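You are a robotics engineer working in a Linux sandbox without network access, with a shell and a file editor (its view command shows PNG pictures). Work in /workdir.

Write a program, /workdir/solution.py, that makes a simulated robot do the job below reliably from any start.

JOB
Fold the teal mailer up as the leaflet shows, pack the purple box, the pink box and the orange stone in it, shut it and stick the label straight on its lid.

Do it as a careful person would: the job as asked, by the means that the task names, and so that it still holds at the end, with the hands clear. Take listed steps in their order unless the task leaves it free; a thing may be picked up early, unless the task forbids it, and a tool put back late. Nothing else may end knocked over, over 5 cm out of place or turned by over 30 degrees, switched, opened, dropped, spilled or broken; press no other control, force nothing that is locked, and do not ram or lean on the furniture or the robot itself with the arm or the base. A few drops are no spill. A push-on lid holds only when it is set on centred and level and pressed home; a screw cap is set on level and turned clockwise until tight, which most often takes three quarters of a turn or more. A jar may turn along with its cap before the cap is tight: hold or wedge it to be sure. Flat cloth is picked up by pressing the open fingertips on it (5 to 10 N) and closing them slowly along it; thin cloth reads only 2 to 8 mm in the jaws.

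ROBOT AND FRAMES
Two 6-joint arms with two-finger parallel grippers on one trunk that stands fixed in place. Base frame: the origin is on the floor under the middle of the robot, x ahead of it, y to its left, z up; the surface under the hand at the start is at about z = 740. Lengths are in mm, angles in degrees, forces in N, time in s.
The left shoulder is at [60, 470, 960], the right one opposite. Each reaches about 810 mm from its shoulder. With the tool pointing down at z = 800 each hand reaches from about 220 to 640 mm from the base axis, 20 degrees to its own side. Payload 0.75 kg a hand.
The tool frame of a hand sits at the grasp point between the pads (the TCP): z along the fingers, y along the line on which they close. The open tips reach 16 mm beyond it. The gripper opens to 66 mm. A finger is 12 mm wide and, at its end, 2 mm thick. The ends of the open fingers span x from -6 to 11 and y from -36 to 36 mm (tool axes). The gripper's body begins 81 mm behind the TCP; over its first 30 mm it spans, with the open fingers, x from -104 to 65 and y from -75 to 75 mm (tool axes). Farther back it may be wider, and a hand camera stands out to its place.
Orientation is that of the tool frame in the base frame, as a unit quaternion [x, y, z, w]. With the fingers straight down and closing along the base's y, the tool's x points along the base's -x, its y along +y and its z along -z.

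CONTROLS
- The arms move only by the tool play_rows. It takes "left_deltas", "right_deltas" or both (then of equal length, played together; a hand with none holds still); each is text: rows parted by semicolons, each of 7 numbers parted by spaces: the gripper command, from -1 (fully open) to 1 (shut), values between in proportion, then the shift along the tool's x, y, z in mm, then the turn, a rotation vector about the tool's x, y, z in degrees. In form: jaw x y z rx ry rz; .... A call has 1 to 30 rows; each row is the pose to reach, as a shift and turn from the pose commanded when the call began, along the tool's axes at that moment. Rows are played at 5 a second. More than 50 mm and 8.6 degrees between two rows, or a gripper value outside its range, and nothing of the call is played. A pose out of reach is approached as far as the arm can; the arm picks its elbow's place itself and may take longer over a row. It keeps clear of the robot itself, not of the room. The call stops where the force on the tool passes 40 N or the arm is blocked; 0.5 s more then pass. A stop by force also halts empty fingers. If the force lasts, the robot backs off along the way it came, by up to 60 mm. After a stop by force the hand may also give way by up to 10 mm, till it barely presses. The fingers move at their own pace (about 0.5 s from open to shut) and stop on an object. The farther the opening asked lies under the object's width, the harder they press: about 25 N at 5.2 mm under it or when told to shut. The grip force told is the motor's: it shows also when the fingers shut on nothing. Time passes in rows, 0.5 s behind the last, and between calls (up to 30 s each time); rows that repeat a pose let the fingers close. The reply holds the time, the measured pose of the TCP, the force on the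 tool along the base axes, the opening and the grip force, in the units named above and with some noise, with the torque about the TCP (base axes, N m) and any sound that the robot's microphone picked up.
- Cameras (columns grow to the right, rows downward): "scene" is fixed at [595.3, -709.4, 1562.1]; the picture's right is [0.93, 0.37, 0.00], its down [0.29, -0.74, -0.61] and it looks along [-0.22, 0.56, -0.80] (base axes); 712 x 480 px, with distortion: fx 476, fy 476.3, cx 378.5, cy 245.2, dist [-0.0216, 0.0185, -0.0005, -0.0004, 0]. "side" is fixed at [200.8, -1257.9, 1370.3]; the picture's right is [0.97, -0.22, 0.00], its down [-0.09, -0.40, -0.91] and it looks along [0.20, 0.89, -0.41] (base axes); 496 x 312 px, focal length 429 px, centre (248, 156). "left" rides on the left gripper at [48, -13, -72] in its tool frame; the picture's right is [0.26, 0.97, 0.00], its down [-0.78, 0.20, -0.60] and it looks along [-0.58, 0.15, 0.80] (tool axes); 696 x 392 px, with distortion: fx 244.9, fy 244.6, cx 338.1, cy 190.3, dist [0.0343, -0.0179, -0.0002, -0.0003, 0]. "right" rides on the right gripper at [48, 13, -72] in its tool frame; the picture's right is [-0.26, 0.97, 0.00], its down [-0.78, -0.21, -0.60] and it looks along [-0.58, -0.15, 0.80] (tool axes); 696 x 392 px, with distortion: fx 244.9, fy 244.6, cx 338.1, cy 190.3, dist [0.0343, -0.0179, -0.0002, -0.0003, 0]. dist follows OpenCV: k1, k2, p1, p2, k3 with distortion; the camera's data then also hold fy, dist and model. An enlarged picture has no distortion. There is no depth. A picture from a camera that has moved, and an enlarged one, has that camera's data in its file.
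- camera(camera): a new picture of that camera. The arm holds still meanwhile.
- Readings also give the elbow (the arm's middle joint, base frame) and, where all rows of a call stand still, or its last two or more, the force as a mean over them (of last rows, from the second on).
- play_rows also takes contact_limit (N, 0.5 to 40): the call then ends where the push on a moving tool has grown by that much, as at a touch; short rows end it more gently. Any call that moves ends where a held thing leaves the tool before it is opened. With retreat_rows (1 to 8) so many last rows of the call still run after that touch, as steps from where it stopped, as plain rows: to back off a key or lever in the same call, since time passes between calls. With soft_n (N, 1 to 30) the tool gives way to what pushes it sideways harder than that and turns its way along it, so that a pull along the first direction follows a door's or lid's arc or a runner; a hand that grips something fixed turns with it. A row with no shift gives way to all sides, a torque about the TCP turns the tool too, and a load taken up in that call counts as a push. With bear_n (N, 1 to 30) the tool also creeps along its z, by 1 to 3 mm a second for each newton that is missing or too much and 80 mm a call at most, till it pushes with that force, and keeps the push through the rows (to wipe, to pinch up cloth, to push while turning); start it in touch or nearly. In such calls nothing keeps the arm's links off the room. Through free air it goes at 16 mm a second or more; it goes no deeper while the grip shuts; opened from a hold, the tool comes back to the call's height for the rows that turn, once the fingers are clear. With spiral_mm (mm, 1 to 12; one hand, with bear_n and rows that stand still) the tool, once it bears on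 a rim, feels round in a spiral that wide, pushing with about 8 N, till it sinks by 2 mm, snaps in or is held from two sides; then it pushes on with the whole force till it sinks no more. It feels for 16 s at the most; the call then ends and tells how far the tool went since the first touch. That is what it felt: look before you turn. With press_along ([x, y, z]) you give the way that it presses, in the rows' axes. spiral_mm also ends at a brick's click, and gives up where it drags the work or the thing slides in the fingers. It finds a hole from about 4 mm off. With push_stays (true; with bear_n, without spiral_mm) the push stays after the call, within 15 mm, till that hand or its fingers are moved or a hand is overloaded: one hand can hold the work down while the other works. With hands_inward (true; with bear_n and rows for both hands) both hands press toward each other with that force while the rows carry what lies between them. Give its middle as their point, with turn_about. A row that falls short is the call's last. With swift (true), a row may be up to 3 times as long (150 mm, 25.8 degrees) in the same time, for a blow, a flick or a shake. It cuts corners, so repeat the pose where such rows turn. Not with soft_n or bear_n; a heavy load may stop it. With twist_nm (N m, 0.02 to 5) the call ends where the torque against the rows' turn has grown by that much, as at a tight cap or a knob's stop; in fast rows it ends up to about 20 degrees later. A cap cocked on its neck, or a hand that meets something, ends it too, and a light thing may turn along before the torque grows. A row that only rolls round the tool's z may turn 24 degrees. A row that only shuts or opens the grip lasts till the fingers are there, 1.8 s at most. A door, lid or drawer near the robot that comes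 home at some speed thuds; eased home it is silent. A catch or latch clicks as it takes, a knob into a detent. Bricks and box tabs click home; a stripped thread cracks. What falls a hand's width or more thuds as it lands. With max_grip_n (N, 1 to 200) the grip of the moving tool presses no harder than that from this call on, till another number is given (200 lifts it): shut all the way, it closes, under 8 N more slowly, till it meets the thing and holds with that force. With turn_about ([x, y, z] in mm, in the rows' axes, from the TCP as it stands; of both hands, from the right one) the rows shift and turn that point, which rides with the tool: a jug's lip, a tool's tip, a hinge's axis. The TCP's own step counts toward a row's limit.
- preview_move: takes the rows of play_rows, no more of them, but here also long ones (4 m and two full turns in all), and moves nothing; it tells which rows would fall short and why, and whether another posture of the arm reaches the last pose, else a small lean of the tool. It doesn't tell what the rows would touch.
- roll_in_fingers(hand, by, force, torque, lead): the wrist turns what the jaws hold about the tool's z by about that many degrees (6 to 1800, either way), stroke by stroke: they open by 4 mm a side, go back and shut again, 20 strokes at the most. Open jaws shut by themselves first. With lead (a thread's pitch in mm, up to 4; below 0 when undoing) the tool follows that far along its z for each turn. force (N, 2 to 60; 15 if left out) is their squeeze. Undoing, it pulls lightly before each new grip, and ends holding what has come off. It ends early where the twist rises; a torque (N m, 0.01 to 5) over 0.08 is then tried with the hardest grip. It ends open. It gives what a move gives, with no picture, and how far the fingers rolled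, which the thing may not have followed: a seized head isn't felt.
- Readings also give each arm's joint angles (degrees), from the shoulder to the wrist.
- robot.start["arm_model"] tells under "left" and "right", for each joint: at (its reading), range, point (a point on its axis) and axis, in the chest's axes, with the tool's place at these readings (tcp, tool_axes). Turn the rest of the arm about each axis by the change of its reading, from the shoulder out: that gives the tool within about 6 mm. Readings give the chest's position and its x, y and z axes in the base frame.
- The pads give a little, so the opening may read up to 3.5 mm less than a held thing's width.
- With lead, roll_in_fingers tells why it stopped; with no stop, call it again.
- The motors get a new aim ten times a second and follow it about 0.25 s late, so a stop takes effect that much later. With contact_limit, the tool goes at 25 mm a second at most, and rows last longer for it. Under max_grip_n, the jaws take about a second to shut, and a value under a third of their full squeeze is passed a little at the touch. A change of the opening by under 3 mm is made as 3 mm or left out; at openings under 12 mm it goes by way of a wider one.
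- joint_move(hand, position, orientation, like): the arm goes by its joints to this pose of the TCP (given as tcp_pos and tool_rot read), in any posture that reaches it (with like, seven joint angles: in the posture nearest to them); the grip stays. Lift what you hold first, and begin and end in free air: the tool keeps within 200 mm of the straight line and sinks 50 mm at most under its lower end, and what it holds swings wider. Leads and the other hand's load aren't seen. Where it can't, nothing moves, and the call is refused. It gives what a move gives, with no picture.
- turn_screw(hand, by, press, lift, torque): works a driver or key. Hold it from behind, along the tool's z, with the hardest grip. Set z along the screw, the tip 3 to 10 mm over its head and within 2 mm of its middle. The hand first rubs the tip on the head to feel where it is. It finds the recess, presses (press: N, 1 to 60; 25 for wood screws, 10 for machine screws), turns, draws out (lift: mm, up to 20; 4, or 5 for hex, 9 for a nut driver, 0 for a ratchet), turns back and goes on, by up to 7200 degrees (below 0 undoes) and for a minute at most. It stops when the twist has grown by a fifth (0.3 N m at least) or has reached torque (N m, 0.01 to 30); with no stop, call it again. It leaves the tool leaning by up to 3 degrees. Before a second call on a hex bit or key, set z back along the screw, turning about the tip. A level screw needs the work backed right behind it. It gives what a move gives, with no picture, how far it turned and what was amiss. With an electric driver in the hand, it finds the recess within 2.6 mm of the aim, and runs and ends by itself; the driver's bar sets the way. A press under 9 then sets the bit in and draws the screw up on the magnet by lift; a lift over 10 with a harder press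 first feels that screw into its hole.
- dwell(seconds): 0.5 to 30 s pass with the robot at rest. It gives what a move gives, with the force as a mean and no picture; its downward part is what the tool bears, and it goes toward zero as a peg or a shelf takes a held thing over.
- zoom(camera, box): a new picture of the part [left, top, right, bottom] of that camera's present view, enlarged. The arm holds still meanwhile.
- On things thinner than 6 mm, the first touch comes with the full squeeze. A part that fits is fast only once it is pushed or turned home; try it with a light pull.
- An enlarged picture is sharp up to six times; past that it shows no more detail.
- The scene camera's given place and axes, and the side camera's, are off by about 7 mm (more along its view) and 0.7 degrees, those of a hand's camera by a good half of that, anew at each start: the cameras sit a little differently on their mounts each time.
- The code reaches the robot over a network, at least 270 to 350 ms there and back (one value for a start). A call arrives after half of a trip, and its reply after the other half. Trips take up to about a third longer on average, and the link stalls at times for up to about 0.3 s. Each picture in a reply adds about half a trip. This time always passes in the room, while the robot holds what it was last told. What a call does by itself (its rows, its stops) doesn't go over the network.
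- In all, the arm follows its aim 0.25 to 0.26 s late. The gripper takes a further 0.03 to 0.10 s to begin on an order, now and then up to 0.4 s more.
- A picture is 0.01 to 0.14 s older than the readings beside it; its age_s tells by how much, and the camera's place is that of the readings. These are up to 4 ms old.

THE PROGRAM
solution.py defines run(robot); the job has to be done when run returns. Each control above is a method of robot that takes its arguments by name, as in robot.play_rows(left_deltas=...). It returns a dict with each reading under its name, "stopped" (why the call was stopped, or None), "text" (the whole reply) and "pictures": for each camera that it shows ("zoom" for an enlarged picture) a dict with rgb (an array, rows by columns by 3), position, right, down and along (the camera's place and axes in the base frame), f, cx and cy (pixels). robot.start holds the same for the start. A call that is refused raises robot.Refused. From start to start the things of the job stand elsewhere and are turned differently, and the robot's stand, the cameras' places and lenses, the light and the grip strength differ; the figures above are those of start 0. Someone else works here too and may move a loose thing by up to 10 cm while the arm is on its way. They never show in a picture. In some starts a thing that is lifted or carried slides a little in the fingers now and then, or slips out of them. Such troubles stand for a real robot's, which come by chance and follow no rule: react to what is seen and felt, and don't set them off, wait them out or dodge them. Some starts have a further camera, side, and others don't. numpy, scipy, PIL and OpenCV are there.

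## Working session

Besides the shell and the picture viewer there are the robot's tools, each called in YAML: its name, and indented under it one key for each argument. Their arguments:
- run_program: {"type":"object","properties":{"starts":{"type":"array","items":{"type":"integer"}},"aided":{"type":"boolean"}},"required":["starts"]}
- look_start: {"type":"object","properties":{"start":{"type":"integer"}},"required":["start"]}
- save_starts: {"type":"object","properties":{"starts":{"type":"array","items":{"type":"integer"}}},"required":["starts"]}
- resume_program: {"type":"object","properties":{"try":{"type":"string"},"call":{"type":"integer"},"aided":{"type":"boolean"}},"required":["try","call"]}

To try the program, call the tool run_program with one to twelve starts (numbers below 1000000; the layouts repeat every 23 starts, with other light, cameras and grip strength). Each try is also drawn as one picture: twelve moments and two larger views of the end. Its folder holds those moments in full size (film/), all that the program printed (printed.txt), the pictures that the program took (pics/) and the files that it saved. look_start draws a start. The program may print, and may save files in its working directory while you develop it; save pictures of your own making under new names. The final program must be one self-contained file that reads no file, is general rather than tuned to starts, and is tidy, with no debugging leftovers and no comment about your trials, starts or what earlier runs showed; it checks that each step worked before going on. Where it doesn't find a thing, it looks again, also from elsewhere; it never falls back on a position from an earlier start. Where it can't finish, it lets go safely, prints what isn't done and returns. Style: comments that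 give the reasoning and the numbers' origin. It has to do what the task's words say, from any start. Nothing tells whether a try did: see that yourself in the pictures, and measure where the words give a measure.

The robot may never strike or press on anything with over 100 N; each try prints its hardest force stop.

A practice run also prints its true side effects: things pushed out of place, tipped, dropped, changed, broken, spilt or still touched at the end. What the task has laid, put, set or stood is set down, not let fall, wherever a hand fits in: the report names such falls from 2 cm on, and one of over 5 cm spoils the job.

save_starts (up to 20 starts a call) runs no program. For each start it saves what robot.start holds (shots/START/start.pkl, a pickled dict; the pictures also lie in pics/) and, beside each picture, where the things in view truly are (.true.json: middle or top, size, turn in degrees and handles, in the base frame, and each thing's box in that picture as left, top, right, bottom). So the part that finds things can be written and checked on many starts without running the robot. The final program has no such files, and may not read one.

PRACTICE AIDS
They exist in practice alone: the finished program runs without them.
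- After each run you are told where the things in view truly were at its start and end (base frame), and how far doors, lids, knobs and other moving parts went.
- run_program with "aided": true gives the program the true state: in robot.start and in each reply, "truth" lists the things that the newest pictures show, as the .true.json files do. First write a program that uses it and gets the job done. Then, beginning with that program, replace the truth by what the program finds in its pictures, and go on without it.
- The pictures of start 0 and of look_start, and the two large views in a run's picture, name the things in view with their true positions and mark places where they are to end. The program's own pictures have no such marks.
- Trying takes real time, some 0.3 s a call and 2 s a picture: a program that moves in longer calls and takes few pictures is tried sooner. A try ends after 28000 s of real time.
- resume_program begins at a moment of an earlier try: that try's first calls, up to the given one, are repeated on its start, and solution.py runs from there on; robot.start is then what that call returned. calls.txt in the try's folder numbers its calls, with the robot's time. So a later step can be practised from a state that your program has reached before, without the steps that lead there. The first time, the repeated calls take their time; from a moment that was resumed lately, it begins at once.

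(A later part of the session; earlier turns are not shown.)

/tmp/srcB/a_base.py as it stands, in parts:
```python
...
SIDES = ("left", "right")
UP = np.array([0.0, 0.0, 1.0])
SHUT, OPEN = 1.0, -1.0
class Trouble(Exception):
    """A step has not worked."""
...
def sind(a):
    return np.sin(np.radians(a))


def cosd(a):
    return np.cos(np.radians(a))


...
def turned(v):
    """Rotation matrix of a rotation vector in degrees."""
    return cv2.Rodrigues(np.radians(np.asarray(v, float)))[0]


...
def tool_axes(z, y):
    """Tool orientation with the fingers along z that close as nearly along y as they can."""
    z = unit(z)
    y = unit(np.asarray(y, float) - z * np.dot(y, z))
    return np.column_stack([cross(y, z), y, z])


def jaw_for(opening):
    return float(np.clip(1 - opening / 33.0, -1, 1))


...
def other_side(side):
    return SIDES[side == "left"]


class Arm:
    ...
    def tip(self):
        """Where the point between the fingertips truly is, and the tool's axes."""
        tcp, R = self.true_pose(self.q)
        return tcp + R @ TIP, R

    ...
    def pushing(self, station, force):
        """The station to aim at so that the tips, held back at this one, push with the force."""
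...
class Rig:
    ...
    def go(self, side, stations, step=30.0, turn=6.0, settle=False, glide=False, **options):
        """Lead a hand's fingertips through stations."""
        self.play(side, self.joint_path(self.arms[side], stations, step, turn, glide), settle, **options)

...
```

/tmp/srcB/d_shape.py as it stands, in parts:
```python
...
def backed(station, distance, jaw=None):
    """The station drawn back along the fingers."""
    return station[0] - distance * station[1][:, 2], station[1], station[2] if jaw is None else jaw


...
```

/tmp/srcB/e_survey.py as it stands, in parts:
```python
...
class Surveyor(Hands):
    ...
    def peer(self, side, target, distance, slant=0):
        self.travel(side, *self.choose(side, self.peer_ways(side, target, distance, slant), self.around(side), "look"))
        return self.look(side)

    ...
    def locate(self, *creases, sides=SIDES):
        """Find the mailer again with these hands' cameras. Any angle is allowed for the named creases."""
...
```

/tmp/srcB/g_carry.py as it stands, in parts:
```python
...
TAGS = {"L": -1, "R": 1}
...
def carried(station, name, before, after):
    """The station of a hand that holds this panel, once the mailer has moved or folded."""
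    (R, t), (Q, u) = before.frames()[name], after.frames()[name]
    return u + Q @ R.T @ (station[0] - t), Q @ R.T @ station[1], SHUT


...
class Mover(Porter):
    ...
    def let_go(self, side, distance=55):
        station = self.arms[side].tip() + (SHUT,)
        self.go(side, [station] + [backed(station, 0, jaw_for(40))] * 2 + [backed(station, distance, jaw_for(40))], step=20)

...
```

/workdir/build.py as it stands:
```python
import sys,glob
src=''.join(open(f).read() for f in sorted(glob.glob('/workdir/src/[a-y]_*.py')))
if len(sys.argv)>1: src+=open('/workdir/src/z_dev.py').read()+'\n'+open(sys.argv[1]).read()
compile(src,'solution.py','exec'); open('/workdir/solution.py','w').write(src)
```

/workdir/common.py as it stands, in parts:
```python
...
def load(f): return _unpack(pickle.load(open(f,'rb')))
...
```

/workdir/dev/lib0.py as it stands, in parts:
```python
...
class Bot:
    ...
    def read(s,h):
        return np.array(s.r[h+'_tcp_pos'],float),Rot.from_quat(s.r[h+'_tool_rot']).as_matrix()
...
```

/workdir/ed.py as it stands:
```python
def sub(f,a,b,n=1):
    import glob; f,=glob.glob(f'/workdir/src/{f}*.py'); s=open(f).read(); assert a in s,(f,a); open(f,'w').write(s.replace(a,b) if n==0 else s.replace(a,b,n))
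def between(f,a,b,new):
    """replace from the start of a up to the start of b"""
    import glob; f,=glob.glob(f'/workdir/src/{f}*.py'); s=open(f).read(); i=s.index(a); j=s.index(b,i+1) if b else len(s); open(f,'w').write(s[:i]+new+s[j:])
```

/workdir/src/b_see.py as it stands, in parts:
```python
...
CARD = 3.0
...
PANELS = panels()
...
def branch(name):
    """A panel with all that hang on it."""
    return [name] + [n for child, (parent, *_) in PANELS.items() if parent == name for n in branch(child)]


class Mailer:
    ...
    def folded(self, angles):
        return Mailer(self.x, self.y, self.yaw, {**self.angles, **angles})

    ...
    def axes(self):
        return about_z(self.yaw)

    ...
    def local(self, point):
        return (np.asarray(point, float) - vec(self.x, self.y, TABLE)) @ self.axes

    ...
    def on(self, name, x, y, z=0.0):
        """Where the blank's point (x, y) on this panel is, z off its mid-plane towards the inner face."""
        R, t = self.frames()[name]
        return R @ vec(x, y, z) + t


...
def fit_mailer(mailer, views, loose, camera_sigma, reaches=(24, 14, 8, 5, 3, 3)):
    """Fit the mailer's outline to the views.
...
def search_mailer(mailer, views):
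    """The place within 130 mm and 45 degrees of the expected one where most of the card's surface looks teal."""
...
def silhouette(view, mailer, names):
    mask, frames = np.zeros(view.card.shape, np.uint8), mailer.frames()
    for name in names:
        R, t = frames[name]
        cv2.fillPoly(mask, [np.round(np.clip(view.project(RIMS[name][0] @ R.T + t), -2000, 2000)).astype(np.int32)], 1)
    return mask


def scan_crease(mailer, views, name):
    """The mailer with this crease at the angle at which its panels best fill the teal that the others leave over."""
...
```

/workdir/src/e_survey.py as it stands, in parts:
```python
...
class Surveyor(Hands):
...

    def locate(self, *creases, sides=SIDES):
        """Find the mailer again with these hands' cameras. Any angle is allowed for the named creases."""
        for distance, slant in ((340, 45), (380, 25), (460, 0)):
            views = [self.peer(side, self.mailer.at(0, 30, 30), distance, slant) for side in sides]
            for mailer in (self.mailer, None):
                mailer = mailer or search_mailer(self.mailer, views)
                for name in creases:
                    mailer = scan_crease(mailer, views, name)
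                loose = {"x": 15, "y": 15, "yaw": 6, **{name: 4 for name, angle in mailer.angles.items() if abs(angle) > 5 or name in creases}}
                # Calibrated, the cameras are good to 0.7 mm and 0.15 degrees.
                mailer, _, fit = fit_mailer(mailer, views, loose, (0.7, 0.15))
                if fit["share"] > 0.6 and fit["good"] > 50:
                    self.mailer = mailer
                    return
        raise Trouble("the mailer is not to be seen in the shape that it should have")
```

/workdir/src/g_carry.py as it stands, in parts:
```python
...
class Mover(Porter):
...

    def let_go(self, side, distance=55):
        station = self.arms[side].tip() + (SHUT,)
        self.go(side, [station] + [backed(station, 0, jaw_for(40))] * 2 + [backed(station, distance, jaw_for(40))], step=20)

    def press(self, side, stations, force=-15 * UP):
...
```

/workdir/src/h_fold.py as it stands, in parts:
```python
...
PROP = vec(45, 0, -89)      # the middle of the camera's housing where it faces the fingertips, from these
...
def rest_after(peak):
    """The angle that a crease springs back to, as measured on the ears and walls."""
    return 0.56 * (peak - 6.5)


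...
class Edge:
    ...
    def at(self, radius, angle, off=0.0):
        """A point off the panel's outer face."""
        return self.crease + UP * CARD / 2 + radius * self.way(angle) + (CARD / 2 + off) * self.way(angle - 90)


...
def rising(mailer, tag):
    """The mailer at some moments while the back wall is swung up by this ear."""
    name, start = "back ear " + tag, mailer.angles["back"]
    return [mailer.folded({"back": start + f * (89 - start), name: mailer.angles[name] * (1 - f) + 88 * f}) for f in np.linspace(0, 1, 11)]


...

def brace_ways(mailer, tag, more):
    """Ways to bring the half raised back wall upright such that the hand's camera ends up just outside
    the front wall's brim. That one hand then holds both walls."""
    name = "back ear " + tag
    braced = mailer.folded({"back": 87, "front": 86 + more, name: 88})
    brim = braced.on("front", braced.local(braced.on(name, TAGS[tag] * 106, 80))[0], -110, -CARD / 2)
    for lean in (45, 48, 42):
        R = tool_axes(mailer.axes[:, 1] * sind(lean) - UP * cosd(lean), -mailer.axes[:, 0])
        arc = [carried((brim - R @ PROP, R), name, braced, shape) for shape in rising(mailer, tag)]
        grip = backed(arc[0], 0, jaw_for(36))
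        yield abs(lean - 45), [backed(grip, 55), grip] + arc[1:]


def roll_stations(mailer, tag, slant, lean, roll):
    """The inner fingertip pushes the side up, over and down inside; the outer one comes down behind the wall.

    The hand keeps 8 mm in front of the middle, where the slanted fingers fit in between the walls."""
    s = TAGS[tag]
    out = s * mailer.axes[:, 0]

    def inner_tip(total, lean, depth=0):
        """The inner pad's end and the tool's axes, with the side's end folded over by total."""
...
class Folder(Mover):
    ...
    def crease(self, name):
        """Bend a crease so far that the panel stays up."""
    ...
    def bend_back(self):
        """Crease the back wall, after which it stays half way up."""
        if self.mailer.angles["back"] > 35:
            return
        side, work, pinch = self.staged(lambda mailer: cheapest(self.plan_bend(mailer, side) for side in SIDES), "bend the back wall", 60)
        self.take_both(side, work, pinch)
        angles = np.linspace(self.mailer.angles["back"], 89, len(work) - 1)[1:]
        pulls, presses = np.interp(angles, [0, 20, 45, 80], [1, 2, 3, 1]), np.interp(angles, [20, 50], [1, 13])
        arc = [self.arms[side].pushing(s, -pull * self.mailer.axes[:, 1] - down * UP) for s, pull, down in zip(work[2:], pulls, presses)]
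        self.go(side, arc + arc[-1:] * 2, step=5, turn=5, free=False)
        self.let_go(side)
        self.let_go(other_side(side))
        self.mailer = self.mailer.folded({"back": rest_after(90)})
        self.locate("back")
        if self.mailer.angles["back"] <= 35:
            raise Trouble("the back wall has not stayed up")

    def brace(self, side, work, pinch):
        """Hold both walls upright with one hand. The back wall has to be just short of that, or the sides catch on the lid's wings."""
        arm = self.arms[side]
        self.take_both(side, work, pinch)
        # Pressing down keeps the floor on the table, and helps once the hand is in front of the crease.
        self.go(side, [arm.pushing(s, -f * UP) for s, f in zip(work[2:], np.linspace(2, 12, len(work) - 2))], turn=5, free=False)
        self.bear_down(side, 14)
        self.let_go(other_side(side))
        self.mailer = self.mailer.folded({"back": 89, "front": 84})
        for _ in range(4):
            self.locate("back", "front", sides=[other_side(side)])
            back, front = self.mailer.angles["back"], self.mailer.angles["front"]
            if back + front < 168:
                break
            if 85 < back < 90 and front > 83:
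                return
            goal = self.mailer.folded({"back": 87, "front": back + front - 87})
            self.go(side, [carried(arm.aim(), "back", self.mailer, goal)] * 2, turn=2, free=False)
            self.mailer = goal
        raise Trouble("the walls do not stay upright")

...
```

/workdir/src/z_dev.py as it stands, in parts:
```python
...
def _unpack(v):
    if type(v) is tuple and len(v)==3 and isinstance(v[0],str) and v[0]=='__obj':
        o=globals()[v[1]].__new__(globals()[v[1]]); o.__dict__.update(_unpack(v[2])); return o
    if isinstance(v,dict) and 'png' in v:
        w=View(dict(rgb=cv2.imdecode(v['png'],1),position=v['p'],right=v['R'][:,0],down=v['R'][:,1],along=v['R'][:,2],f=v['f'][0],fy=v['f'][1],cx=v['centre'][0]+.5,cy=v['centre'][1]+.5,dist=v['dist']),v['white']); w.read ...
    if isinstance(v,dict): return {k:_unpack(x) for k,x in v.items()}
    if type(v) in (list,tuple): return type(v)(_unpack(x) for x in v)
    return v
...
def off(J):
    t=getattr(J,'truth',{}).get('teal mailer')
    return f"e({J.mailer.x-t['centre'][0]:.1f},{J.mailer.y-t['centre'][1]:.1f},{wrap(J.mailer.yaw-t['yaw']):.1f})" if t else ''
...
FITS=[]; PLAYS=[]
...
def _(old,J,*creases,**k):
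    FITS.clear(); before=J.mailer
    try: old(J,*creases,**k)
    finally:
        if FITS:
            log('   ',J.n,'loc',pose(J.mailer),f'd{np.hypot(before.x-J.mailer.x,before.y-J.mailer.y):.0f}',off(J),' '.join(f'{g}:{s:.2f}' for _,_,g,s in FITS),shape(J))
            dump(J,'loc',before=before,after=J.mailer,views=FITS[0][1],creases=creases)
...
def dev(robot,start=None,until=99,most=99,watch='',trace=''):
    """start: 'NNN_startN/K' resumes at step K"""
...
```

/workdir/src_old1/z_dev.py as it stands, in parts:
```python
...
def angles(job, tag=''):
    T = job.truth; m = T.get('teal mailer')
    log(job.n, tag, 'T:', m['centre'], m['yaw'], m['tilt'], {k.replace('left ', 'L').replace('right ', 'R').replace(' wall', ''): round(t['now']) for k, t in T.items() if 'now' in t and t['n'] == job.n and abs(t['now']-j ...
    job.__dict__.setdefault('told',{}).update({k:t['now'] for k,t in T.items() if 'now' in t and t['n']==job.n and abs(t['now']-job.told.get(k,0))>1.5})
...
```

resume_program:
  try: "103_start0"
  call: 245
  aided: true

```text
start 0: the program ran to its end; ended at 816 s after 87 calls; force stops 0; side effects: parcel left back ear is still touched; picture: runs/113_start0/film.png
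truly, at the start (base frame, mm): teal mailer middle [381.0, 49.0, 741.0], turned -98.0 degrees; purple box middle [580.0, 199.0, 748.0], turned 20.0 degrees; teal mailer inside top [385.0, 48.0, 743.0], turned -98.0 degrees; pink box middle [355.0, -234.0, 748.0], turned 34.0 degrees; orange stone middle [581.0, -182.0, 749.0], turned 150.0 degrees; label middle [453.0, -355.0, 815.0], turned -90.0 degrees; teal mailer front wall middle [301.0, 59.0, 741.0], turned to -0.0 degrees (shut 90.0, open 0.0); teal mailer left front ear middle [316.0, 171.0, 741.0], turned to -0.0 degrees (shut 90.0, open 0.0); teal mailer left outer wall middle [397.0, 170.0, 741.0], turned to -0.0 degrees (shut 90.0, open 0.0); teal mailer back wall middle [462.0, 38.0, 741.0], turned to -0.0 degrees (shut 90.0, open 0.0); teal mailer right front ear middle [287.0, -53.0, 741.0], turned to -0.0 degrees (shut 90.0, open 0.0); teal mailer right outer wall middle [365.0, -73.0, 741.0], turned to -0.0 degrees (shut 90.0, open 0.0); teal mailer left wall top middle [401.0, 202.0, 741.0], turned to 0.0 degrees (shut 90.0, open 0.0); teal mailer left back ear middle [475.0, 150.0, 741.0], turned to 0.0 degrees (shut 90.0, open 0.0); teal mailer right inner wall middle [357.0, -136.0, 741.0], turned to 0.0 degrees (shut 90.0, open 0.0); teal mailer right wall top middle [361.0, -105.0, 741.0], turned to 0.0 degrees (shut 90.0, open 0.0)
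truly, at the end (base frame, mm): teal mailer middle [382.0, 40.0, 743.0], turned -87.0 degrees; purple box middle [639.0, 289.0, 748.0], turned 0.0 degrees; teal mailer inside top [386.0, 40.0, 745.0], turned -87.0 degrees; pink box middle [320.0, -335.0, 748.0], turned 90.0 degrees; orange stone middle [581.0, -182.0, 749.0], turned 150.0 degrees; label middle [453.0, -355.0, 815.0], turned -90.0 degrees; teal mailer left back ear middle [409.0, 131.0, 770.0], turned to 91.6 degrees (shut 90.0, open 0.0); teal mailer left outer wall middle [377.0, 160.0, 754.0], turned to 27.3 degrees (shut 90.0, open 0.0); teal mailer left wall top middle [376.0, 189.0, 769.0], turned to 1.0 degrees (shut 90.0, open 0.0); teal mailer left front ear middle [337.0, 129.0, 776.0], turned to 88.3 degrees (shut 90.0, open 0.0); teal mailer left lid wing middle [435.0, 148.0, 851.0], turned to 1.2 degrees (shut 90.0, open 0.0); teal mailer left inner wall middle [374.0, 216.0, 784.0], turned to 1.1 degrees (shut 90.0, open 0.0); teal mailer back wall middle [436.0, 43.0, 772.0], turned to 87.2 degrees (shut 90.0, open 0.0); teal mailer lid middle [440.0, 45.0, 852.0], turned to 0.1 degrees (shut 90.0, open 0.0); teal mailer front wall middle [319.0, 38.0, 770.0], turned to 67.8 degrees (shut 90.0, open 0.0); teal mailer tuck flap middle [444.0, 46.0, 928.0], turned to 0.2 degrees (shut 90.0, open 0.0)
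truly, parts that move: teal mailer front wall turns from 90 (shut) to 0 (open) degrees: -0 at the start, -0 to 90.4 on the way, 67.8 at the end; teal mailer left front ear turns from 90 (shut) to 0 (open) degrees: -0 at the start, -0 to 88.3 on the way, 88.3 at the end; teal mailer left outer wall turns from 90 (shut) to 0 (open) degrees: -0 at the start, -0 to 35.5 on the way, 27.3 at the end; teal mailer back wall turns from 90 (shut) to 0 (open) degrees: -0 at the start, -0.2 to 92.6 on the way, 87.2 at the end; teal mailer right front ear turns from 90 (shut) to 0 (open) degrees: -0 at the start, -0 to 85.7 on the way, 85.6 at the end; teal mailer right outer wall turns from 90 (shut) to 0 (open) degrees: -0 at the start, -0 to 36.1 on the way, 34.9 at the end; teal mailer left wall top turns from 90 (shut) to 0 (open) degrees: 0 at the start, 0 to 1.2 on the way, 1 at the end; teal mailer left back ear turns from 90 (shut) to 0 (open) degrees: 0 at the start, 0 to 91.6 on the way, 91.6 at the end
While raising the walls and rolling the sides: the walls do not stay upright.
```

```bash
cd /workdir && ./L 5 380
```

```text
/workdir/runs/113_start0
STEP 10 @245 raising the walls and rolling the sides t=657 cpu=0
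    245 plan bend the back wall 33l
    257 bend_back9 l A [-94.2  63.1  40.1] B [-92.4  63.1  40.2] lag [-3.4  2.9  2.9] F [ 2.  8. -1.] o 1.8 25.0
         tray[-6. -2.  2.]1.4 fr76 ba8 feL88 beL88 oL35 feR86 oR36
    260 bend_back9 l A [-94.3  57.2  42.1] B [-92.5  57.2  42.2] lag [-4.1  4.   4.3] F [ 2.  8. -1.] o 1.8 24.5
         tray[-6. -2.  3.]1.4 fr76 ba17 feL88 beL88 oL35 feR86 oR36
    262 bend_back9 l A [-94.4  51.   41.3] B [-92.6  51.   41.4] lag [-3.6  6.8  6.6] F [ 1.  9. -0.] o 1.8 25.1
         tray[-7. -2.  2.]1.4 fr76 ba26 feL88 beL88 oL35 feR86 oR36
    264 bend_back9 l A [-94.8  44.1  40.1] B [-93.   44.1  40.2] lag [-2.4  9.8 10.8] F [1. 8. 3.] o 1.8 24.9
         tray[-7. -3.  1.]1.4 fr75 ba35 feL88 beL88 oL35 feR86 oR36
    266 bend_back9 l A [-95.1  39.8  39.4] B [-93.3  39.8  39.5] lag [-0.9 15.4 16.2] F [ 2. 11.  6.] o 1.8 25.3
         tray[-7. -3.  1.]1.4 fr75 ba40 feL88 beL88 oL35 feR86 oR36
    268 bend_back9 l A [-96.2  35.9  38.7] B [-94.1  35.9  38.8] lag [-0.4 18.8 20.1] F [ 2. 12.  6.] o 2.1 25.1
         tray[-7. -4.  1.]2.4 fr75 ba42 feL88 beL87 oL35 feR86 oR36
    270 bend_back9 l A [-96.2  31.   36.6] B [-94.1  31.   36.6] lag [ 0.1 18.6 20.9] F [0. 9. 9.] o 2.1 25.3
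         tray[-7. -4.  1.]2.4 fr75 ba49 feL88 beL87 oL35 feR86 oR36
    272 bend_back9 l A [-94.8  21.4  29. ] B [-92.4  21.3  29.1] lag [ 2.2 13.1 17.3] F [-1. -3. 21.] o 2.4 24.8
         tray[-7. -4.  1.]2.4 fr75 ba70 feL88 beL88 oL35 feR86 oR36
    274 bend_back9 l A [-95.1  12.7  16.1] B [-93.   12.7  16.1] lag [2.2 7.7 9. ] F [-1.  0. 14.] o 2.1 25.0
         tray[-7. -4.  1.]2.4 fr75 ba82 feL88 beL87 oL35 feR86 oR36
    276 bend_back9 l A [-95.5   9.9   9.3] B [-93.4   9.8   9.3] lag [1.9 8.2 7.9] F [-1.  3. 10.] o 2.1 24.5
         tray[-7. -4.  1.]2.4 fr75 ba91 feL88 beL87 oL35 feR86 oR36
    278 bend_back9 l A [-95.3   9.7   8.7] B [-93.5   9.6   8.7] lag [1.9 7.9 7.4] F [ 0.  1. 10.] o 1.8 24.7
         tray[-7. -4.  1.]2.4 fr75 ba91 feL88 beL87 oL35 feR86 oR35
    280 bend_back9 l A [-95.3   9.7   8.7] B [-93.5   9.6   8.7] lag [1.9 7.9 7.4] F [-1.  0. 11.] o 1.8 24.7
         tray[-7. -4.  1.]2.4 fr75 ba91 feL88 beL87 oL35 feR86 oR35
    288 loc (383,119,-101) d1 e(2.5,-6.9,-0.7) 624:0.87 ba45/44 beL90/87 oL28/27
BENT @288
    288 carry (383,119,-101) -> (380,30,-90)
    294 hold left [ 29. -67.  39.] 2.4
    300 loc (384,32,-90) d4 e(1.7,-6.4,-0.8) 525:0.81 beL87/87
    300 plan raise the walls infl 57l
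    312 brace5 l A [-92.5  33.5  24.4] B [-90.4  33.6  24.5] lag [ 7.8  7.6 15.6] F [ 3.  3. 15.] o 2.1 24.8
         tray[-7.  1.  1.]0.8 fr90 feL88 beL91 oL27 feR86 beR86 oR35
    317 loc (387,33,-89) d4 e(1.7,-5.6,-1.2) 308:0.89 fr82/82 ba92/93
    318 brace17 l A [-92.2  29.4  25.3] B [-90.1  29.5  25.4] lag [ 8.2  9.  18.8] F [1. 2. 7.] o 2.1 24.7
         tray[-7. -4.  3.]2.2 fr82 ba89 feL88 beL90 oL27
    321 loc (385,36,-88) d3 e(1.9,-4.2,-0.8) 347:0.97 ba88/89
    322 brace17 l A [-89.1  33.5  25.6] B [-87.   33.5  25.7] lag [ 8.4  8.9 18.6] F [2. 2. 8.] o 2.1 25.2
         tray[-4. -2.  3.]0.8 fr68 ba88 feL88 beL91 oL27
    325 loc (386,36,-88) d1 e(3.0,-3.9,-0.9) 279:0.76 fr83/68
    326 brace17 l A [-89.1  32.3  25.6] B [-87.   32.3  25.7] lag [ 8.1  8.9 18.2] F [0. 2. 9.] o 2.1 24.7
         tray[-4. -3.  2.]0.9 fr68 ba87 feL88 beL90 oL27
    329 loc (386,35,-88) d1 e(2.5,-4.7,-1.1) 274:0.76 fr82/68 feR81
    330 brace17 l A [-89.6  32.4  25.7] B [-87.5  32.4  25.7] lag [ 8.5  8.7 18.3] F [0. 0. 6.] o 2.1 25.1
         tray[-5. -3.  3.]1.1 fr68 ba87 feL88 beL92 oL27
  TROUBLE 331 the walls do not stay upright ['build_tray', 'brace']
While raising the walls and rolling the sides: the walls do not stay upright.
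```

```bash
cd /workdir && ls runs/113_start0/v runs/113_start0/s | tr '\n' ' '; cat > /tmp/t.py <<'EOF'
exec(open('common.py').read())
import glob
ims=[]
for n in (317,321,325):
    d=_unpack(pickle.load(open(f'runs/113_start0/v/{n:04d}_loc.pkl','rb')))
    ims.append(d['views'][0].rgb[...,::-1])
for f in sorted(glob.glob('runs/113_start0/s/03[12]*brace*'))[:3]: ims.append(cv2.resize(cv2.imread(f),(696,470)))
cv2.imwrite('m.png',np.vstack([np.hstack(ims[:3]),np.hstack(ims[3:])]))
EOF
python3 /tmp/t.py
```

```text
runs/113_start0/s: 0259_bend_back9.png 0261_bend_back9.png 0263_bend_back9.png 0265_bend_back9.png 0267_bend_back9.png 0269_bend_back9.png 0271_bend_back9.png 0273_bend_back9.png 0275_bend_back9.png 0277_bend_back9.png 0279_bend_back9.png 0281_bend_back9.png 0313_brace5.png 0319_brace17.png 0323_brace17.png 0327_brace17.png 0331_brace17.png 0332_trouble.png  runs/113_start0/v: 0288_loc.pkl 0300_loc.pkl 0317_loc.pkl 0321_loc.pkl 0325_loc.pkl 0329_loc.pkl 
```

View /workdir/m.png

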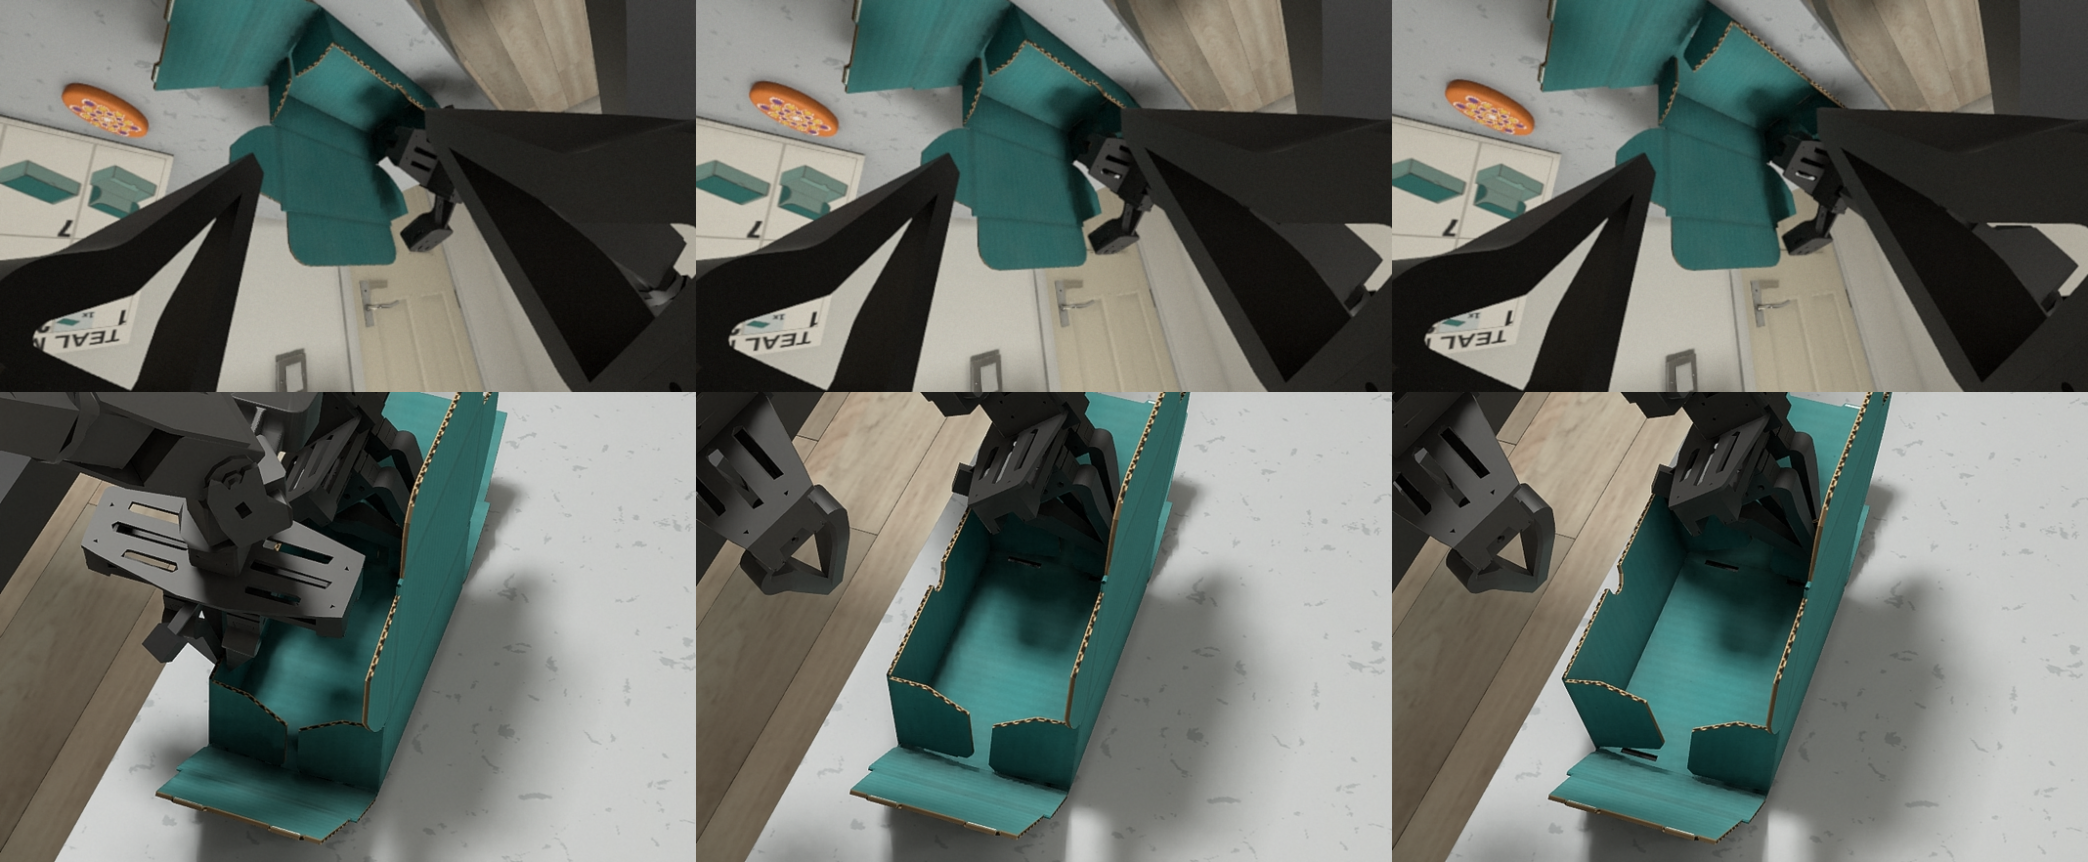

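```bash
cd /workdir && sed -n '/^def silhouette/,/^def scan_crease/p;/^def fit_mailer/,/^def [a-z_]*(/p' src/b_see.py | head -90; cat > /tmp/t.py <<'EOF'
exec(open('common.py').read())
d=_unpack(pickle.load(open('runs/113_start0/v/0325_loc.pkl','rb')))
m=d['before']; views=d['views']; name='front'
spare = [view.card * (1 - silhouette(view, m, [n for n in PANELS if n not in branch(name)])) for view in views]
print([(a,int(sum((image * silhouette(view, m.folded({name:a}), branch(name))).sum() for view, image in zip(views, spare)))) for a in range(54,99,3)])
for a in (62,68,74,80,86):
    mm=m.folded({name:a})
    loose = {"x": 15, "y": 15, "yaw": 6, **{name: 4 for name, angle in mm.angles.items() if abs(angle) > 5}}
    t=time.time(); r,_,fit=fit_mailer(mm,views,loose,(0.7,0.15)); print(a,round(r.angles['front']),round(r.angles['back']),fit['good'],round(fit['share'],2),round(time.time()-t,2))
EOF
python3 /tmp/t.py
```

```text
def fit_mailer(mailer, views, loose, camera_sigma, reaches=(24, 14, 8, 5, 3, 3)):
    """Fit the mailer's outline to the views.

    loose maps "x", "y", "yaw" and crease names to how far each may be off (one sigma); each camera may be
    off by camera_sigma (mm, degrees). Returns the fitted mailer, the cameras' poses, and details of the fit."""
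    keys = list(loose)
    sigma = np.r_[[loose[k] for k in keys], np.tile(np.repeat(camera_sigma, 3), len(views))]
    x = np.zeros(len(sigma))

    def state(x):
        made = mailer.copy()
        for key, change in zip(keys, x):
            if key in made.angles:
                made.angles[key] += change
            else:
                setattr(made, key, getattr(made, key) + change)
        shifts = x[len(keys):].reshape(-1, 6)
        return made, [(v.p + d[:3], turned(d[3:]) @ v.R) for v, d in zip(views, shifts)]

    def misses(x, matches):
        made, poses = state(x)
        frames = made.frames()
        out = []
        for view, pose, (groups, spots, target, across) in zip(views, poses, matches):
            points = np.empty_like(spots)
            for name, rows in groups.items():
                points[rows] = spots[rows] @ frames[name][0].T + frames[name][1]
            out.append(((view.project(points, *pose) - target) * across).sum(1))
        return np.concatenate(out)

    for reach in reaches:
        made, poses = state(x)
        matches, expected = [], 0
        for view, pose in zip(views, poses):
            names, spots, pixels, across, cut = edge_points(made, view, *pose)
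            target, seen = teal_edges(view, pixels, across, cut, reach)
            expected += int(((sample(view.red, pixels + 3 * across) > 62) | (sample(view.teal, pixels + 3 * across) > 0.13)).sum())
            groups = {name: np.flatnonzero(names[seen] == name) for name in set(names[seen])}
            matches.append((groups, spots[seen], target[seen], across[seen]))
        scale = max(0.7, reach / 5)
        for _ in range(2):
            miss = misses(x, matches)
            J = np.column_stack([(misses(x + d, matches) - miss) / 0.02 for d in 0.02 * np.eye(len(x))])
            # Neighbouring points err alike, so a point counts as much as a pixel error of twice the scale.
            weight = 1 / (1 + (miss / scale) ** 2) / (2 * scale) ** 2
            information = (J.T * weight) @ J
            x = x - np.linalg.solve(information + np.diag(sigma ** -2.0), (J.T * weight) @ miss + x / sigma ** 2)
    good = int((np.abs(misses(x, matches)) < 1.5).sum())
    spread = np.sqrt(np.diag(np.linalg.inv(information + np.diag(sigma ** -2.0))))
    return (*state(x), dict(good=good, share=good / max(expected, 1), information=information, spread=dict(zip(keys, spread))))


def search_mailer(mailer, views):
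def silhouette(view, mailer, names):
    mask, frames = np.zeros(view.card.shape, np.uint8), mailer.frames()
    for name in names:
        R, t = frames[name]
        cv2.fillPoly(mask, [np.round(np.clip(view.project(RIMS[name][0] @ R.T + t), -2000, 2000)).astype(np.int32)], 1)
    return mask


def scan_crease(mailer, views, name):
[(54, -1388), (57, -885), (60, -432), (63, -164), (66, -161), (69, -26), (72, -8), (75, -8), (78, -8), (81, -8), (84, -8), (87, -8), (90, -8), (93, -8), (96, -8)]
62 66 87 237 0.9 0.13
68 67 87 239 0.91 0.13
74 68 88 265 0.77 0.14
80 76 88 254 0.78 0.14
86 84 88 276 0.75 0.14
```

```bash
cd /workdir && cat > /tmp/e.py <<'EOF'
from ed import *
between('h_','def brace_ways','def roll_stations','''def brace_ways(mailer, tag, more):
    """Ways to bring the half raised back wall upright such that the hand's camera ends up just outside
    the front wall's brim. That one hand then holds both walls.

    The wall first goes as far as its ears let it. There the hand leans on by 5 degrees, which lowers the camera
    past the brim, and then it eases the wall back by as much."""
    name = "back ear " + tag
    braced = mailer.folded({"back": 87.5, "front": 86 + more, name: 88})
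    stopped = braced.folded({"back": 92.5})
    brim = braced.on("front", braced.local(braced.on(name, TAGS[tag] * 106, 80))[0], -110, -CARD / 2)
    for lean in (45, 48, 43):
        R = tool_axes(mailer.axes[:, 1] * sind(lean) - UP * cosd(lean), -mailer.axes[:, 0])
        last = (brim - R @ PROP, R, SHUT)
        leant = carried(last, name, braced, stopped)
        steep = (leant[0], turned(mailer.axes[:, 0] * -5) @ leant[1], SHUT)
        arc = [carried(steep, name, stopped, shape) for shape in rising(mailer, tag)]
        grip = backed(arc[0], 0, jaw_for(36))
        yield abs(lean - 45), [backed(grip, 55), grip] + arc[1:] + [steep, leant, last]


''')
between('h_','        # Pressing down keeps the floor on the table, and helps','        self.let_go(other_side(side))\n        self.mailer = self.mailer.folded({"back": 89','''        # Pressing down keeps the floor on the table, and helps once the hand is in front of the crease.
        *arc, last = work[2:]
        self.go(side, [arm.pushing(s, -min(2 + 1.2 * k, 13) * UP) for k, s in enumerate(arc)], turn=4, free=False)
        self.go(side, [arm.pushing(last, -10 * UP)] * 2, turn=2, free=False)
''')
sub('h_','''        self.let_go(side)
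        self.let_go(other_side(side))
        self.mailer = self.mailer.folded({"back": rest_after(90)})''','''        self.let_go(side, 16)
        self.let_go(other_side(side))
        self.mailer = self.mailer.folded({"back": rest_after(90)})''')
sub('g_','''    def let_go(self, side, distance=55):
        station = self.arms[side].tip() + (SHUT,)
        self.go(side, [station] + [backed(station, 0, jaw_for(40))] * 2 + [backed(station, distance, jaw_for(40))], step=20)
''','''    def let_go(self, side, opening=40):
        station = self.arms[side].tip() + (SHUT,)
        self.go(side, [station] + [backed(station, 0, jaw_for(opening))] * 2 + [backed(station, 55, jaw_for(opening))], step=20)
''')
between('e_','    def locate','        raise Trouble("the mailer is not to be seen','''    def locate(self, *creases, sides=SIDES):
        """Find the mailer again with these hands' cameras. Any angle is allowed for the named creases."""
        for distance, slant in ((340, 45), (380, 25), (460, 0)):
            views = [self.peer(side, self.mailer.at(0, 30, 30), distance, slant) for side in sides]
            for mailer in (self.mailer, None):
                mailer, fit = match_mailer(mailer or search_mailer(self.mailer, views), views, creases)
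                if fit["share"] > 0.6 and fit["good"] > 50:
                    self.mailer = mailer
                    return
''')
open('src/b_see.py','a').write('''

def match_mailer(mailer, views, creases):
    """The mailer as these views show it, and how well it fits. Any angle is allowed for the named creases."""
    def fitted(mailer):
        loose = {"x": 15, "y": 15, "yaw": 6, **{name: 4 for name, angle in mailer.angles.items() if abs(angle) > 5 or name in creases}}
        return fit_mailer(mailer, views, loose, (0.7, 0.15))[::2]      # calibrated, the cameras are good to 0.7 mm and 0.15 degrees

    for _ in range(1 + (len(creases) > 2)):
        for name in creases * (1 + (len(creases) > 2)):
            mailer = scan_crease(mailer, views, name)
        mailer, fit = fitted(mailer)
    # A panel that is seen against other card shows only by its cut edge, which the fit finds from up to 8 degrees off.
    for name, change in itertools.product(creases, (-16, 16)):
        if mailer.angles[name] > 20:
            other = fitted(mailer.folded({name: mailer.angles[name] + change}))
            if other[1]["share"] > fit["share"] + 0.06 and other[1]["good"] > 0.8 * fit["good"]:
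                mailer, fit = other
    return mailer, fit
''')
EOF
PYTHONPATH=. python3 /tmp/e.py && grep -n "let_go(.*,.*)" src/*.py | grep -v "other_side(side))" ; sed -n '/^    def brace/,/^    def roll/p' src/h_fold.py; cat > /tmp/e.py <<'EOF'
from ed import *
sub('z_',"""' '.join(f'{g}:{s:.2f}' for _,_,g,s in FITS)""","""' '.join(f'{g}:{s:.2f}' for _,_,g,s in FITS if s>=max(f[3] for f in FITS)-1e-9 or (g,s)==FITS[0][2:])""")
EOF
PYTHONPATH=. python3 /tmp/e.py; cat > x.py <<'EOF'
def run(robot):
    dev(robot, start='103_start0/10', most=1, watch='brace roll', until=11)
EOF
python3 build.py x.py
```

```text
src/g_carry.py:79:    def let_go(self, side, opening=40):
src/h_fold.py:411:        self.let_go(side, 16)
src/i_lid.py:114:        self.let_go(holder, 85)
    def brace(self, side, work, pinch):
        """Hold both walls upright with one hand. The back wall has to be just short of that, or the sides catch on the lid's wings."""
        arm = self.arms[side]
        self.take_both(side, work, pinch)
        # Pressing down keeps the floor on the table, and helps once the hand is in front of the crease.
        *arc, last = work[2:]
        self.go(side, [arm.pushing(s, -min(2 + 1.2 * k, 13) * UP) for k, s in enumerate(arc)], turn=4, free=False)
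        self.go(side, [arm.pushing(last, -10 * UP)] * 2, turn=2, free=False)
        self.let_go(other_side(side))
        self.mailer = self.mailer.folded({"back": 89, "front": 84})
        for _ in range(4):
            self.locate("back", "front", sides=[other_side(side)])
            back, front = self.mailer.angles["back"], self.mailer.angles["front"]
            if back + front < 168:
                break
            if 85 < back < 90 and front > 83:
                return
            goal = self.mailer.folded({"back": 87, "front": back + front - 87})
            self.go(side, [carried(arm.aim(), "back", self.mailer, goal)] * 2, turn=2, free=False)
            self.mailer = goal
        raise Trouble("the walls do not stay upright")

    def roll(self, side):
```

```bash
cd /workdir && cat > /tmp/e.py <<'EOF'
from ed import *
sub('g_','def let_go(self, side, opening=40):','def let_go(self, side, distance=55, opening=40):')
sub('g_','[backed(station, 55, jaw_for(opening))], step=20)','[backed(station, distance, jaw_for(opening))], step=20)')
sub('h_','self.let_go(side, 16)','self.let_go(side, opening=16)')
EOF
PYTHONPATH=. python3 /tmp/e.py; python3 build.py x.py
```

```text
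(no output)
```

resume_program:
  try: "103_start0"
  call: 245
  aided: true

```text
start 0: the program ran to its end; ended at 937 s after 116 calls; force stops 0; side effects: none; picture: runs/114_start0/film.png
truly, at the start (base frame, mm): teal mailer middle [381.0, 49.0, 741.0], turned -98.0 degrees; purple box middle [580.0, 199.0, 748.0], turned 20.0 degrees; teal mailer inside top [385.0, 48.0, 743.0], turned -98.0 degrees; pink box middle [355.0, -234.0, 748.0], turned 34.0 degrees; orange stone middle [581.0, -182.0, 749.0], turned 150.0 degrees; label middle [453.0, -355.0, 815.0], turned -90.0 degrees; teal mailer front wall middle [301.0, 59.0, 741.0], turned to -0.0 degrees (shut 90.0, open 0.0); teal mailer left front ear middle [316.0, 171.0, 741.0], turned to -0.0 degrees (shut 90.0, open 0.0); teal mailer left outer wall middle [397.0, 170.0, 741.0], turned to -0.0 degrees (shut 90.0, open 0.0); teal mailer back wall middle [462.0, 38.0, 741.0], turned to -0.0 degrees (shut 90.0, open 0.0); teal mailer right front ear middle [287.0, -53.0, 741.0], turned to -0.0 degrees (shut 90.0, open 0.0); teal mailer right outer wall middle [365.0, -73.0, 741.0], turned to -0.0 degrees (shut 90.0, open 0.0); teal mailer left wall top middle [401.0, 202.0, 741.0], turned to 0.0 degrees (shut 90.0, open 0.0); teal mailer left back ear middle [475.0, 150.0, 741.0], turned to 0.0 degrees (shut 90.0, open 0.0); teal mailer right inner wall middle [357.0, -136.0, 741.0], turned to 0.0 degrees (shut 90.0, open 0.0); teal mailer right wall top middle [361.0, -105.0, 741.0], turned to 0.0 degrees (shut 90.0, open 0.0)
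truly, at the end (base frame, mm): teal mailer middle [380.0, 40.0, 741.0], turned -88.0 degrees; purple box middle [639.0, 289.0, 748.0], turned 0.0 degrees; teal mailer inside top [384.0, 40.0, 743.0], turned -88.0 degrees; pink box middle [320.0, -335.0, 748.0], turned 90.0 degrees; orange stone middle [581.0, -182.0, 749.0], turned 150.0 degrees; label middle [453.0, -355.0, 815.0], turned -90.0 degrees; label feeder middle [490.0, -355.0, 777.0], turned -90.0 degrees; teal mailer left lid wing middle [429.0, 145.0, 851.0], turned to 1.2 degrees (shut 90.0, open 0.0); teal mailer left wall top middle [376.0, 130.0, 799.0], turned to 91.0 degrees (shut 90.0, open 0.0); teal mailer left front ear middle [347.0, 129.0, 769.0], turned to 89.4 degrees (shut 90.0, open 0.0); teal mailer left outer wall middle [376.0, 133.0, 771.0], turned to 89.5 degrees (shut 90.0, open 0.0); teal mailer left inner wall middle [377.0, 126.0, 771.0], turned to 88.3 degrees (shut 90.0, open 0.0); teal mailer left back ear middle [406.0, 131.0, 769.0], turned to 89.4 degrees (shut 90.0, open 0.0); teal mailer right lid wing middle [438.0, -61.0, 851.0], turned to 0.3 degrees (shut 90.0, open 0.0); teal mailer tuck flap middle [434.0, 42.0, 927.0], turned to 0.2 degrees (shut 90.0, open 0.0); teal mailer right wall top middle [384.0, -50.0, 800.0], turned to 89.8 degrees (shut 90.0, open 0.0)
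truly, parts that move: teal mailer front wall turns from 90 (shut) to 0 (open) degrees: -0 at the start, -0 to 90.5 on the way, 89.3 at the end; teal mailer left front ear turns from 90 (shut) to 0 (open) degrees: -0 at the start, -0 to 90.2 on the way, 89.4 at the end; teal mailer left outer wall turns from 90 (shut) to 0 (open) degrees: -0 at the start, -0 to 90.4 on the way, 89.5 at the end; teal mailer back wall turns from 90 (shut) to 0 (open) degrees: -0 at the start, -0 to 89.3 on the way, 89.3 at the end; teal mailer right front ear turns from 90 (shut) to 0 (open) degrees: -0 at the start, -0 to 90.1 on the way, 89.4 at the end; teal mailer right outer wall turns from 90 (shut) to 0 (open) degrees: -0 at the start, -0 to 90.4 on the way, 89.5 at the end; teal mailer left wall top turns from 90 (shut) to 0 (open) degrees: 0 at the start, 0 to 98.8 on the way, 91 at the end; teal mailer left back ear turns from 90 (shut) to 0 (open) degrees: 0 at the start, 0 to 91 on the way, 89.4 at the end
```

```bash
cd /workdir && ./L 5 380
```

```text
/workdir/runs/114_start0
STEP 10 @245 raising the walls and rolling the sides t=657 cpu=0
    245 plan bend the back wall 33l
    263 loc (383,119,-100) d2 e(2.8,-6.5,-0.3) 626:0.87 ba37/37 beL90/87
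BENT @263
    263 carry (383,119,-100) -> (380,30,-90)
    269 hold left [ 29. -66.  39.] 2.4
    275 loc (383,31,-90) d3 e(2.0,-7.3,-0.8) 536:0.83 beL87/87
    275 plan raise the walls infl 77l
    287 brace6 l A [-94.2  32.1  27.5] B [-92.1  32.2  27.5] lag [ 7.9  6.9 17. ] F [ 3.  2. 17.] o 2.1 25.4
         tray[-8.  0.  1.]1.8 fr90 feL88 beL91 oL34 feR86 beR88 oR35
    290 brace7 l A [-93.8  35.3  29.7] B [-92.   35.4  29.7] lag [ 5.   5.3 12.6] F [0. 1. 5.] o 1.8 25.2
         tray[-8.  0.  1.]1.8 fr90 feL88 beL90 oL34 feR86 beR86 oR35
    294 loc (384,33,-89) d3 e(1.3,-5.8,-0.5) 309:0.87 311:0.88 fr85/84 ba87/88
BRACED @294 left
    296 roll8 r A [224.4  -7.3  43.8] B [205.4  -8.3  47.8] lag [-0.3 -0.4 -0.1] F [-0.  0.  1.] o 19.5 0.0
         tray[-6. -1.  2.]0.5 ba88 feL88 beL90 oL34 oR35
    299 roll9 r A [94.6 -4.3 20.9] B [70.6 -4.6 22.5] lag [-0.5  3.2  3. ] F [ 4. -1.  2.] o 24.0 0.3
         tray[-9. -0.  1.]0.5 feL88 beL91 oL34 feR89 beR89 oR89 tR98 iR61
    301 roll11 r A [96.1 -8.1 21.9] B [79.9 -8.2 23.2] lag [-6.4  3.7 10.8] F [-4.  2.  2.] o 16.2 23.1
         tray[-6. -3.  1.]0.5 feL88 beL91 oL34 feR89 beR89 oR89 tR80 iR89
    303 roll11 r A [95.6 -7.7 21.7] B [86.1 -8.  23. ] lag [-4.   3.9 10.7] F [-3.  2.  3.] o 9.6 25.2
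         tray[-6. -3.  1.]0.5 feL88 beL91 oL34 feR90 beR90 oR90 tR70 iR110
  ! 305 None click, click 
    305 roll11 r A [96.8 -8.4 21.1] B [88.2 -8.2 20.5] lag [-1.   3.9  8.9] F [ 7. -5. 12.] o 8.7 23.2
         tray[-6. -3.  1.]0.5 feL88 beL90 oL34 feR90 beR90 oR90 tR80 iR101
    307 roll15 r A [ 96.7 -11.3   3.8] B [ 87.1 -11.1   3.1] lag [-6.8  7.1 12.2] F [ 1. -1. 14.] o 9.6 6.0
         tray[-6. -3.  1.]0.5 feL88 beL90 oL34 feR90 beR90 oR90 tR80 iR100
    311 roll23 r A [ 86.8 -20.1  70.3] B [ 86.8 -20.1  70.3] lag [-0.7 -0.2  0.3] F [-1.  1.  1.] o 0.0 20.0
         tray[-6. -3.  2.]0.5 feL88 beL91 oL34 feR89 beR89 oR90 tR80 iR99
    313 roll24 r A [ 85.9 -20.3  60. ] B [ 85.9 -20.3  60. ] lag [-13.5  13.   24.9] F [-7.  5. 19.] o 0.0 19.3
         tray[-6. -3.  1.]0.5 feL88 beL90 oL34 feR89 beR89 oR89 tR90 iR90
    315 roll25 r A [ 88.5 -19.1 102.9] B [ 88.5 -19.1 102.9] lag [0.9 0.8 0.9] F [-0.  0. -4.] o 0.0 19.6
         tray[-6. -4.  2.]0.5 feL88 beL90 oL34 feR89 tR90 iR89
    323 loc (383,32,-89) d2 e(0.9,-8.6,-0.8) 361:0.91 fr89/88 feR90/90 beR90/90 oR90/90 tR90/91 iR90/90
    325 roll8 l A [-229.6   -8.4   45.6] B [-210.5   -8.7   46.9] lag [-1.7 -0.7  0.6] F [-1. -1.  3.] o 19.2 0.0
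         tray[-9. -1.  1.]0.8 fr88 oL33 feR90 beR90 oR90 tR91 iR90
  ! 328 stopped in row 10 (left hand): the held thing left the tool; the commanded pose is now the measured one None 
    332 roll9 l A [-95.1  -1.8  21.1] B [-71.5  -2.1  22.9] lag [-0.2  5.9  3.4] F [-0.  1.  6.] o 23.7 2.7
         tray[-7. -1.  1.]-0.2 feL90 beL90 oL90 tL99 iL60 feR90 beR90 oR90 tR91 iR90
    334 roll11 l A [-96.   -5.5  21.2] B [-78.1  -5.4  22.8] lag [6.9 6.4 8.6] F [ 5.  4. -0.] o 18.0 21.9
         tray[-8. -3.  1.]0.8 feL89 beL89 oL89 tL85 iL81 feR90 beR90 oR90 tR91 iR90
    336 roll11 l A [-95.6  -5.4  21.4] B [-84.7  -5.7  23. ] lag [4.1 6.2 8.8] F [2. 2. 5.] o 11.1 23.8
         tray[-8. -3.  1.]0.8 feL90 beL90 oL90 tL70 iL108 feR90 beR90 oR90 tR91 iR90
  ! 338 None click, click 
    338 roll11 l A [-95.8  -6.1  21.2] B [-86.8  -5.9  20.6] lag [1.8 6.3 7.5] F [-5. -3. 13.] o 9.0 18.7
         tray[-8. -3.  1.]0.8 feL90 beL90 oL90 tL80 iL101 feR90 beR90 oR90 tR91 iR90
    340 roll15 l A [-96.1 -10.2   4.6] B [-86.5  -9.8   4. ] lag [6.2 8.  9.4] F [ 3.  4. 13.] o 9.6 6.6
         tray[-8. -3.  1.]0.8 feL90 beL90 oL90 tL80 iL100 feR90 beR90 oR90 tR91 iR90
    346 roll23 l A [-87.4 -19.4  68.7] B [-87.4 -19.4  68.7] lag [ 0.1  0.6 -1.3] F [ 4.  2. -3.] o 0.0 8.7
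         tray[-8. -3.  1.]0.8 feL90 beL90 oL90 tL80 iL99 feR90 beR90 oR90 tR91 iR90
    348 roll24 l A [-87.9 -18.9  60.6] B [-87.9 -18.9  60.6] lag [ 9.7 12.6 19.4] F [ 4.  4. 20.] o 0.0 9.1
         tray[-8. -3.  1.]0.8 feL89 beL89 oL89 tL90 iL89 feR90 beR90 oR90 tR91 iR90
    350 roll25 l A [-87.1 -18.6 102.2] B [-87.1 -18.6 102.2] lag [0.4 1.4 0.2] F [ 1. -0. -3.] o 0.0 8.5
         tray[-8. -3.  1.]0.8 oL90 tL91 iL88 feR90 beR90 oR90 tR91 iR90
    357 loc (382,33,-88) d1 e(2.1,-7.4,-0.3) 729:0.92 feL85/89 oL90/90 tL90/91 iL90/88 feR85/89 beR84/89
END 11 @357
```

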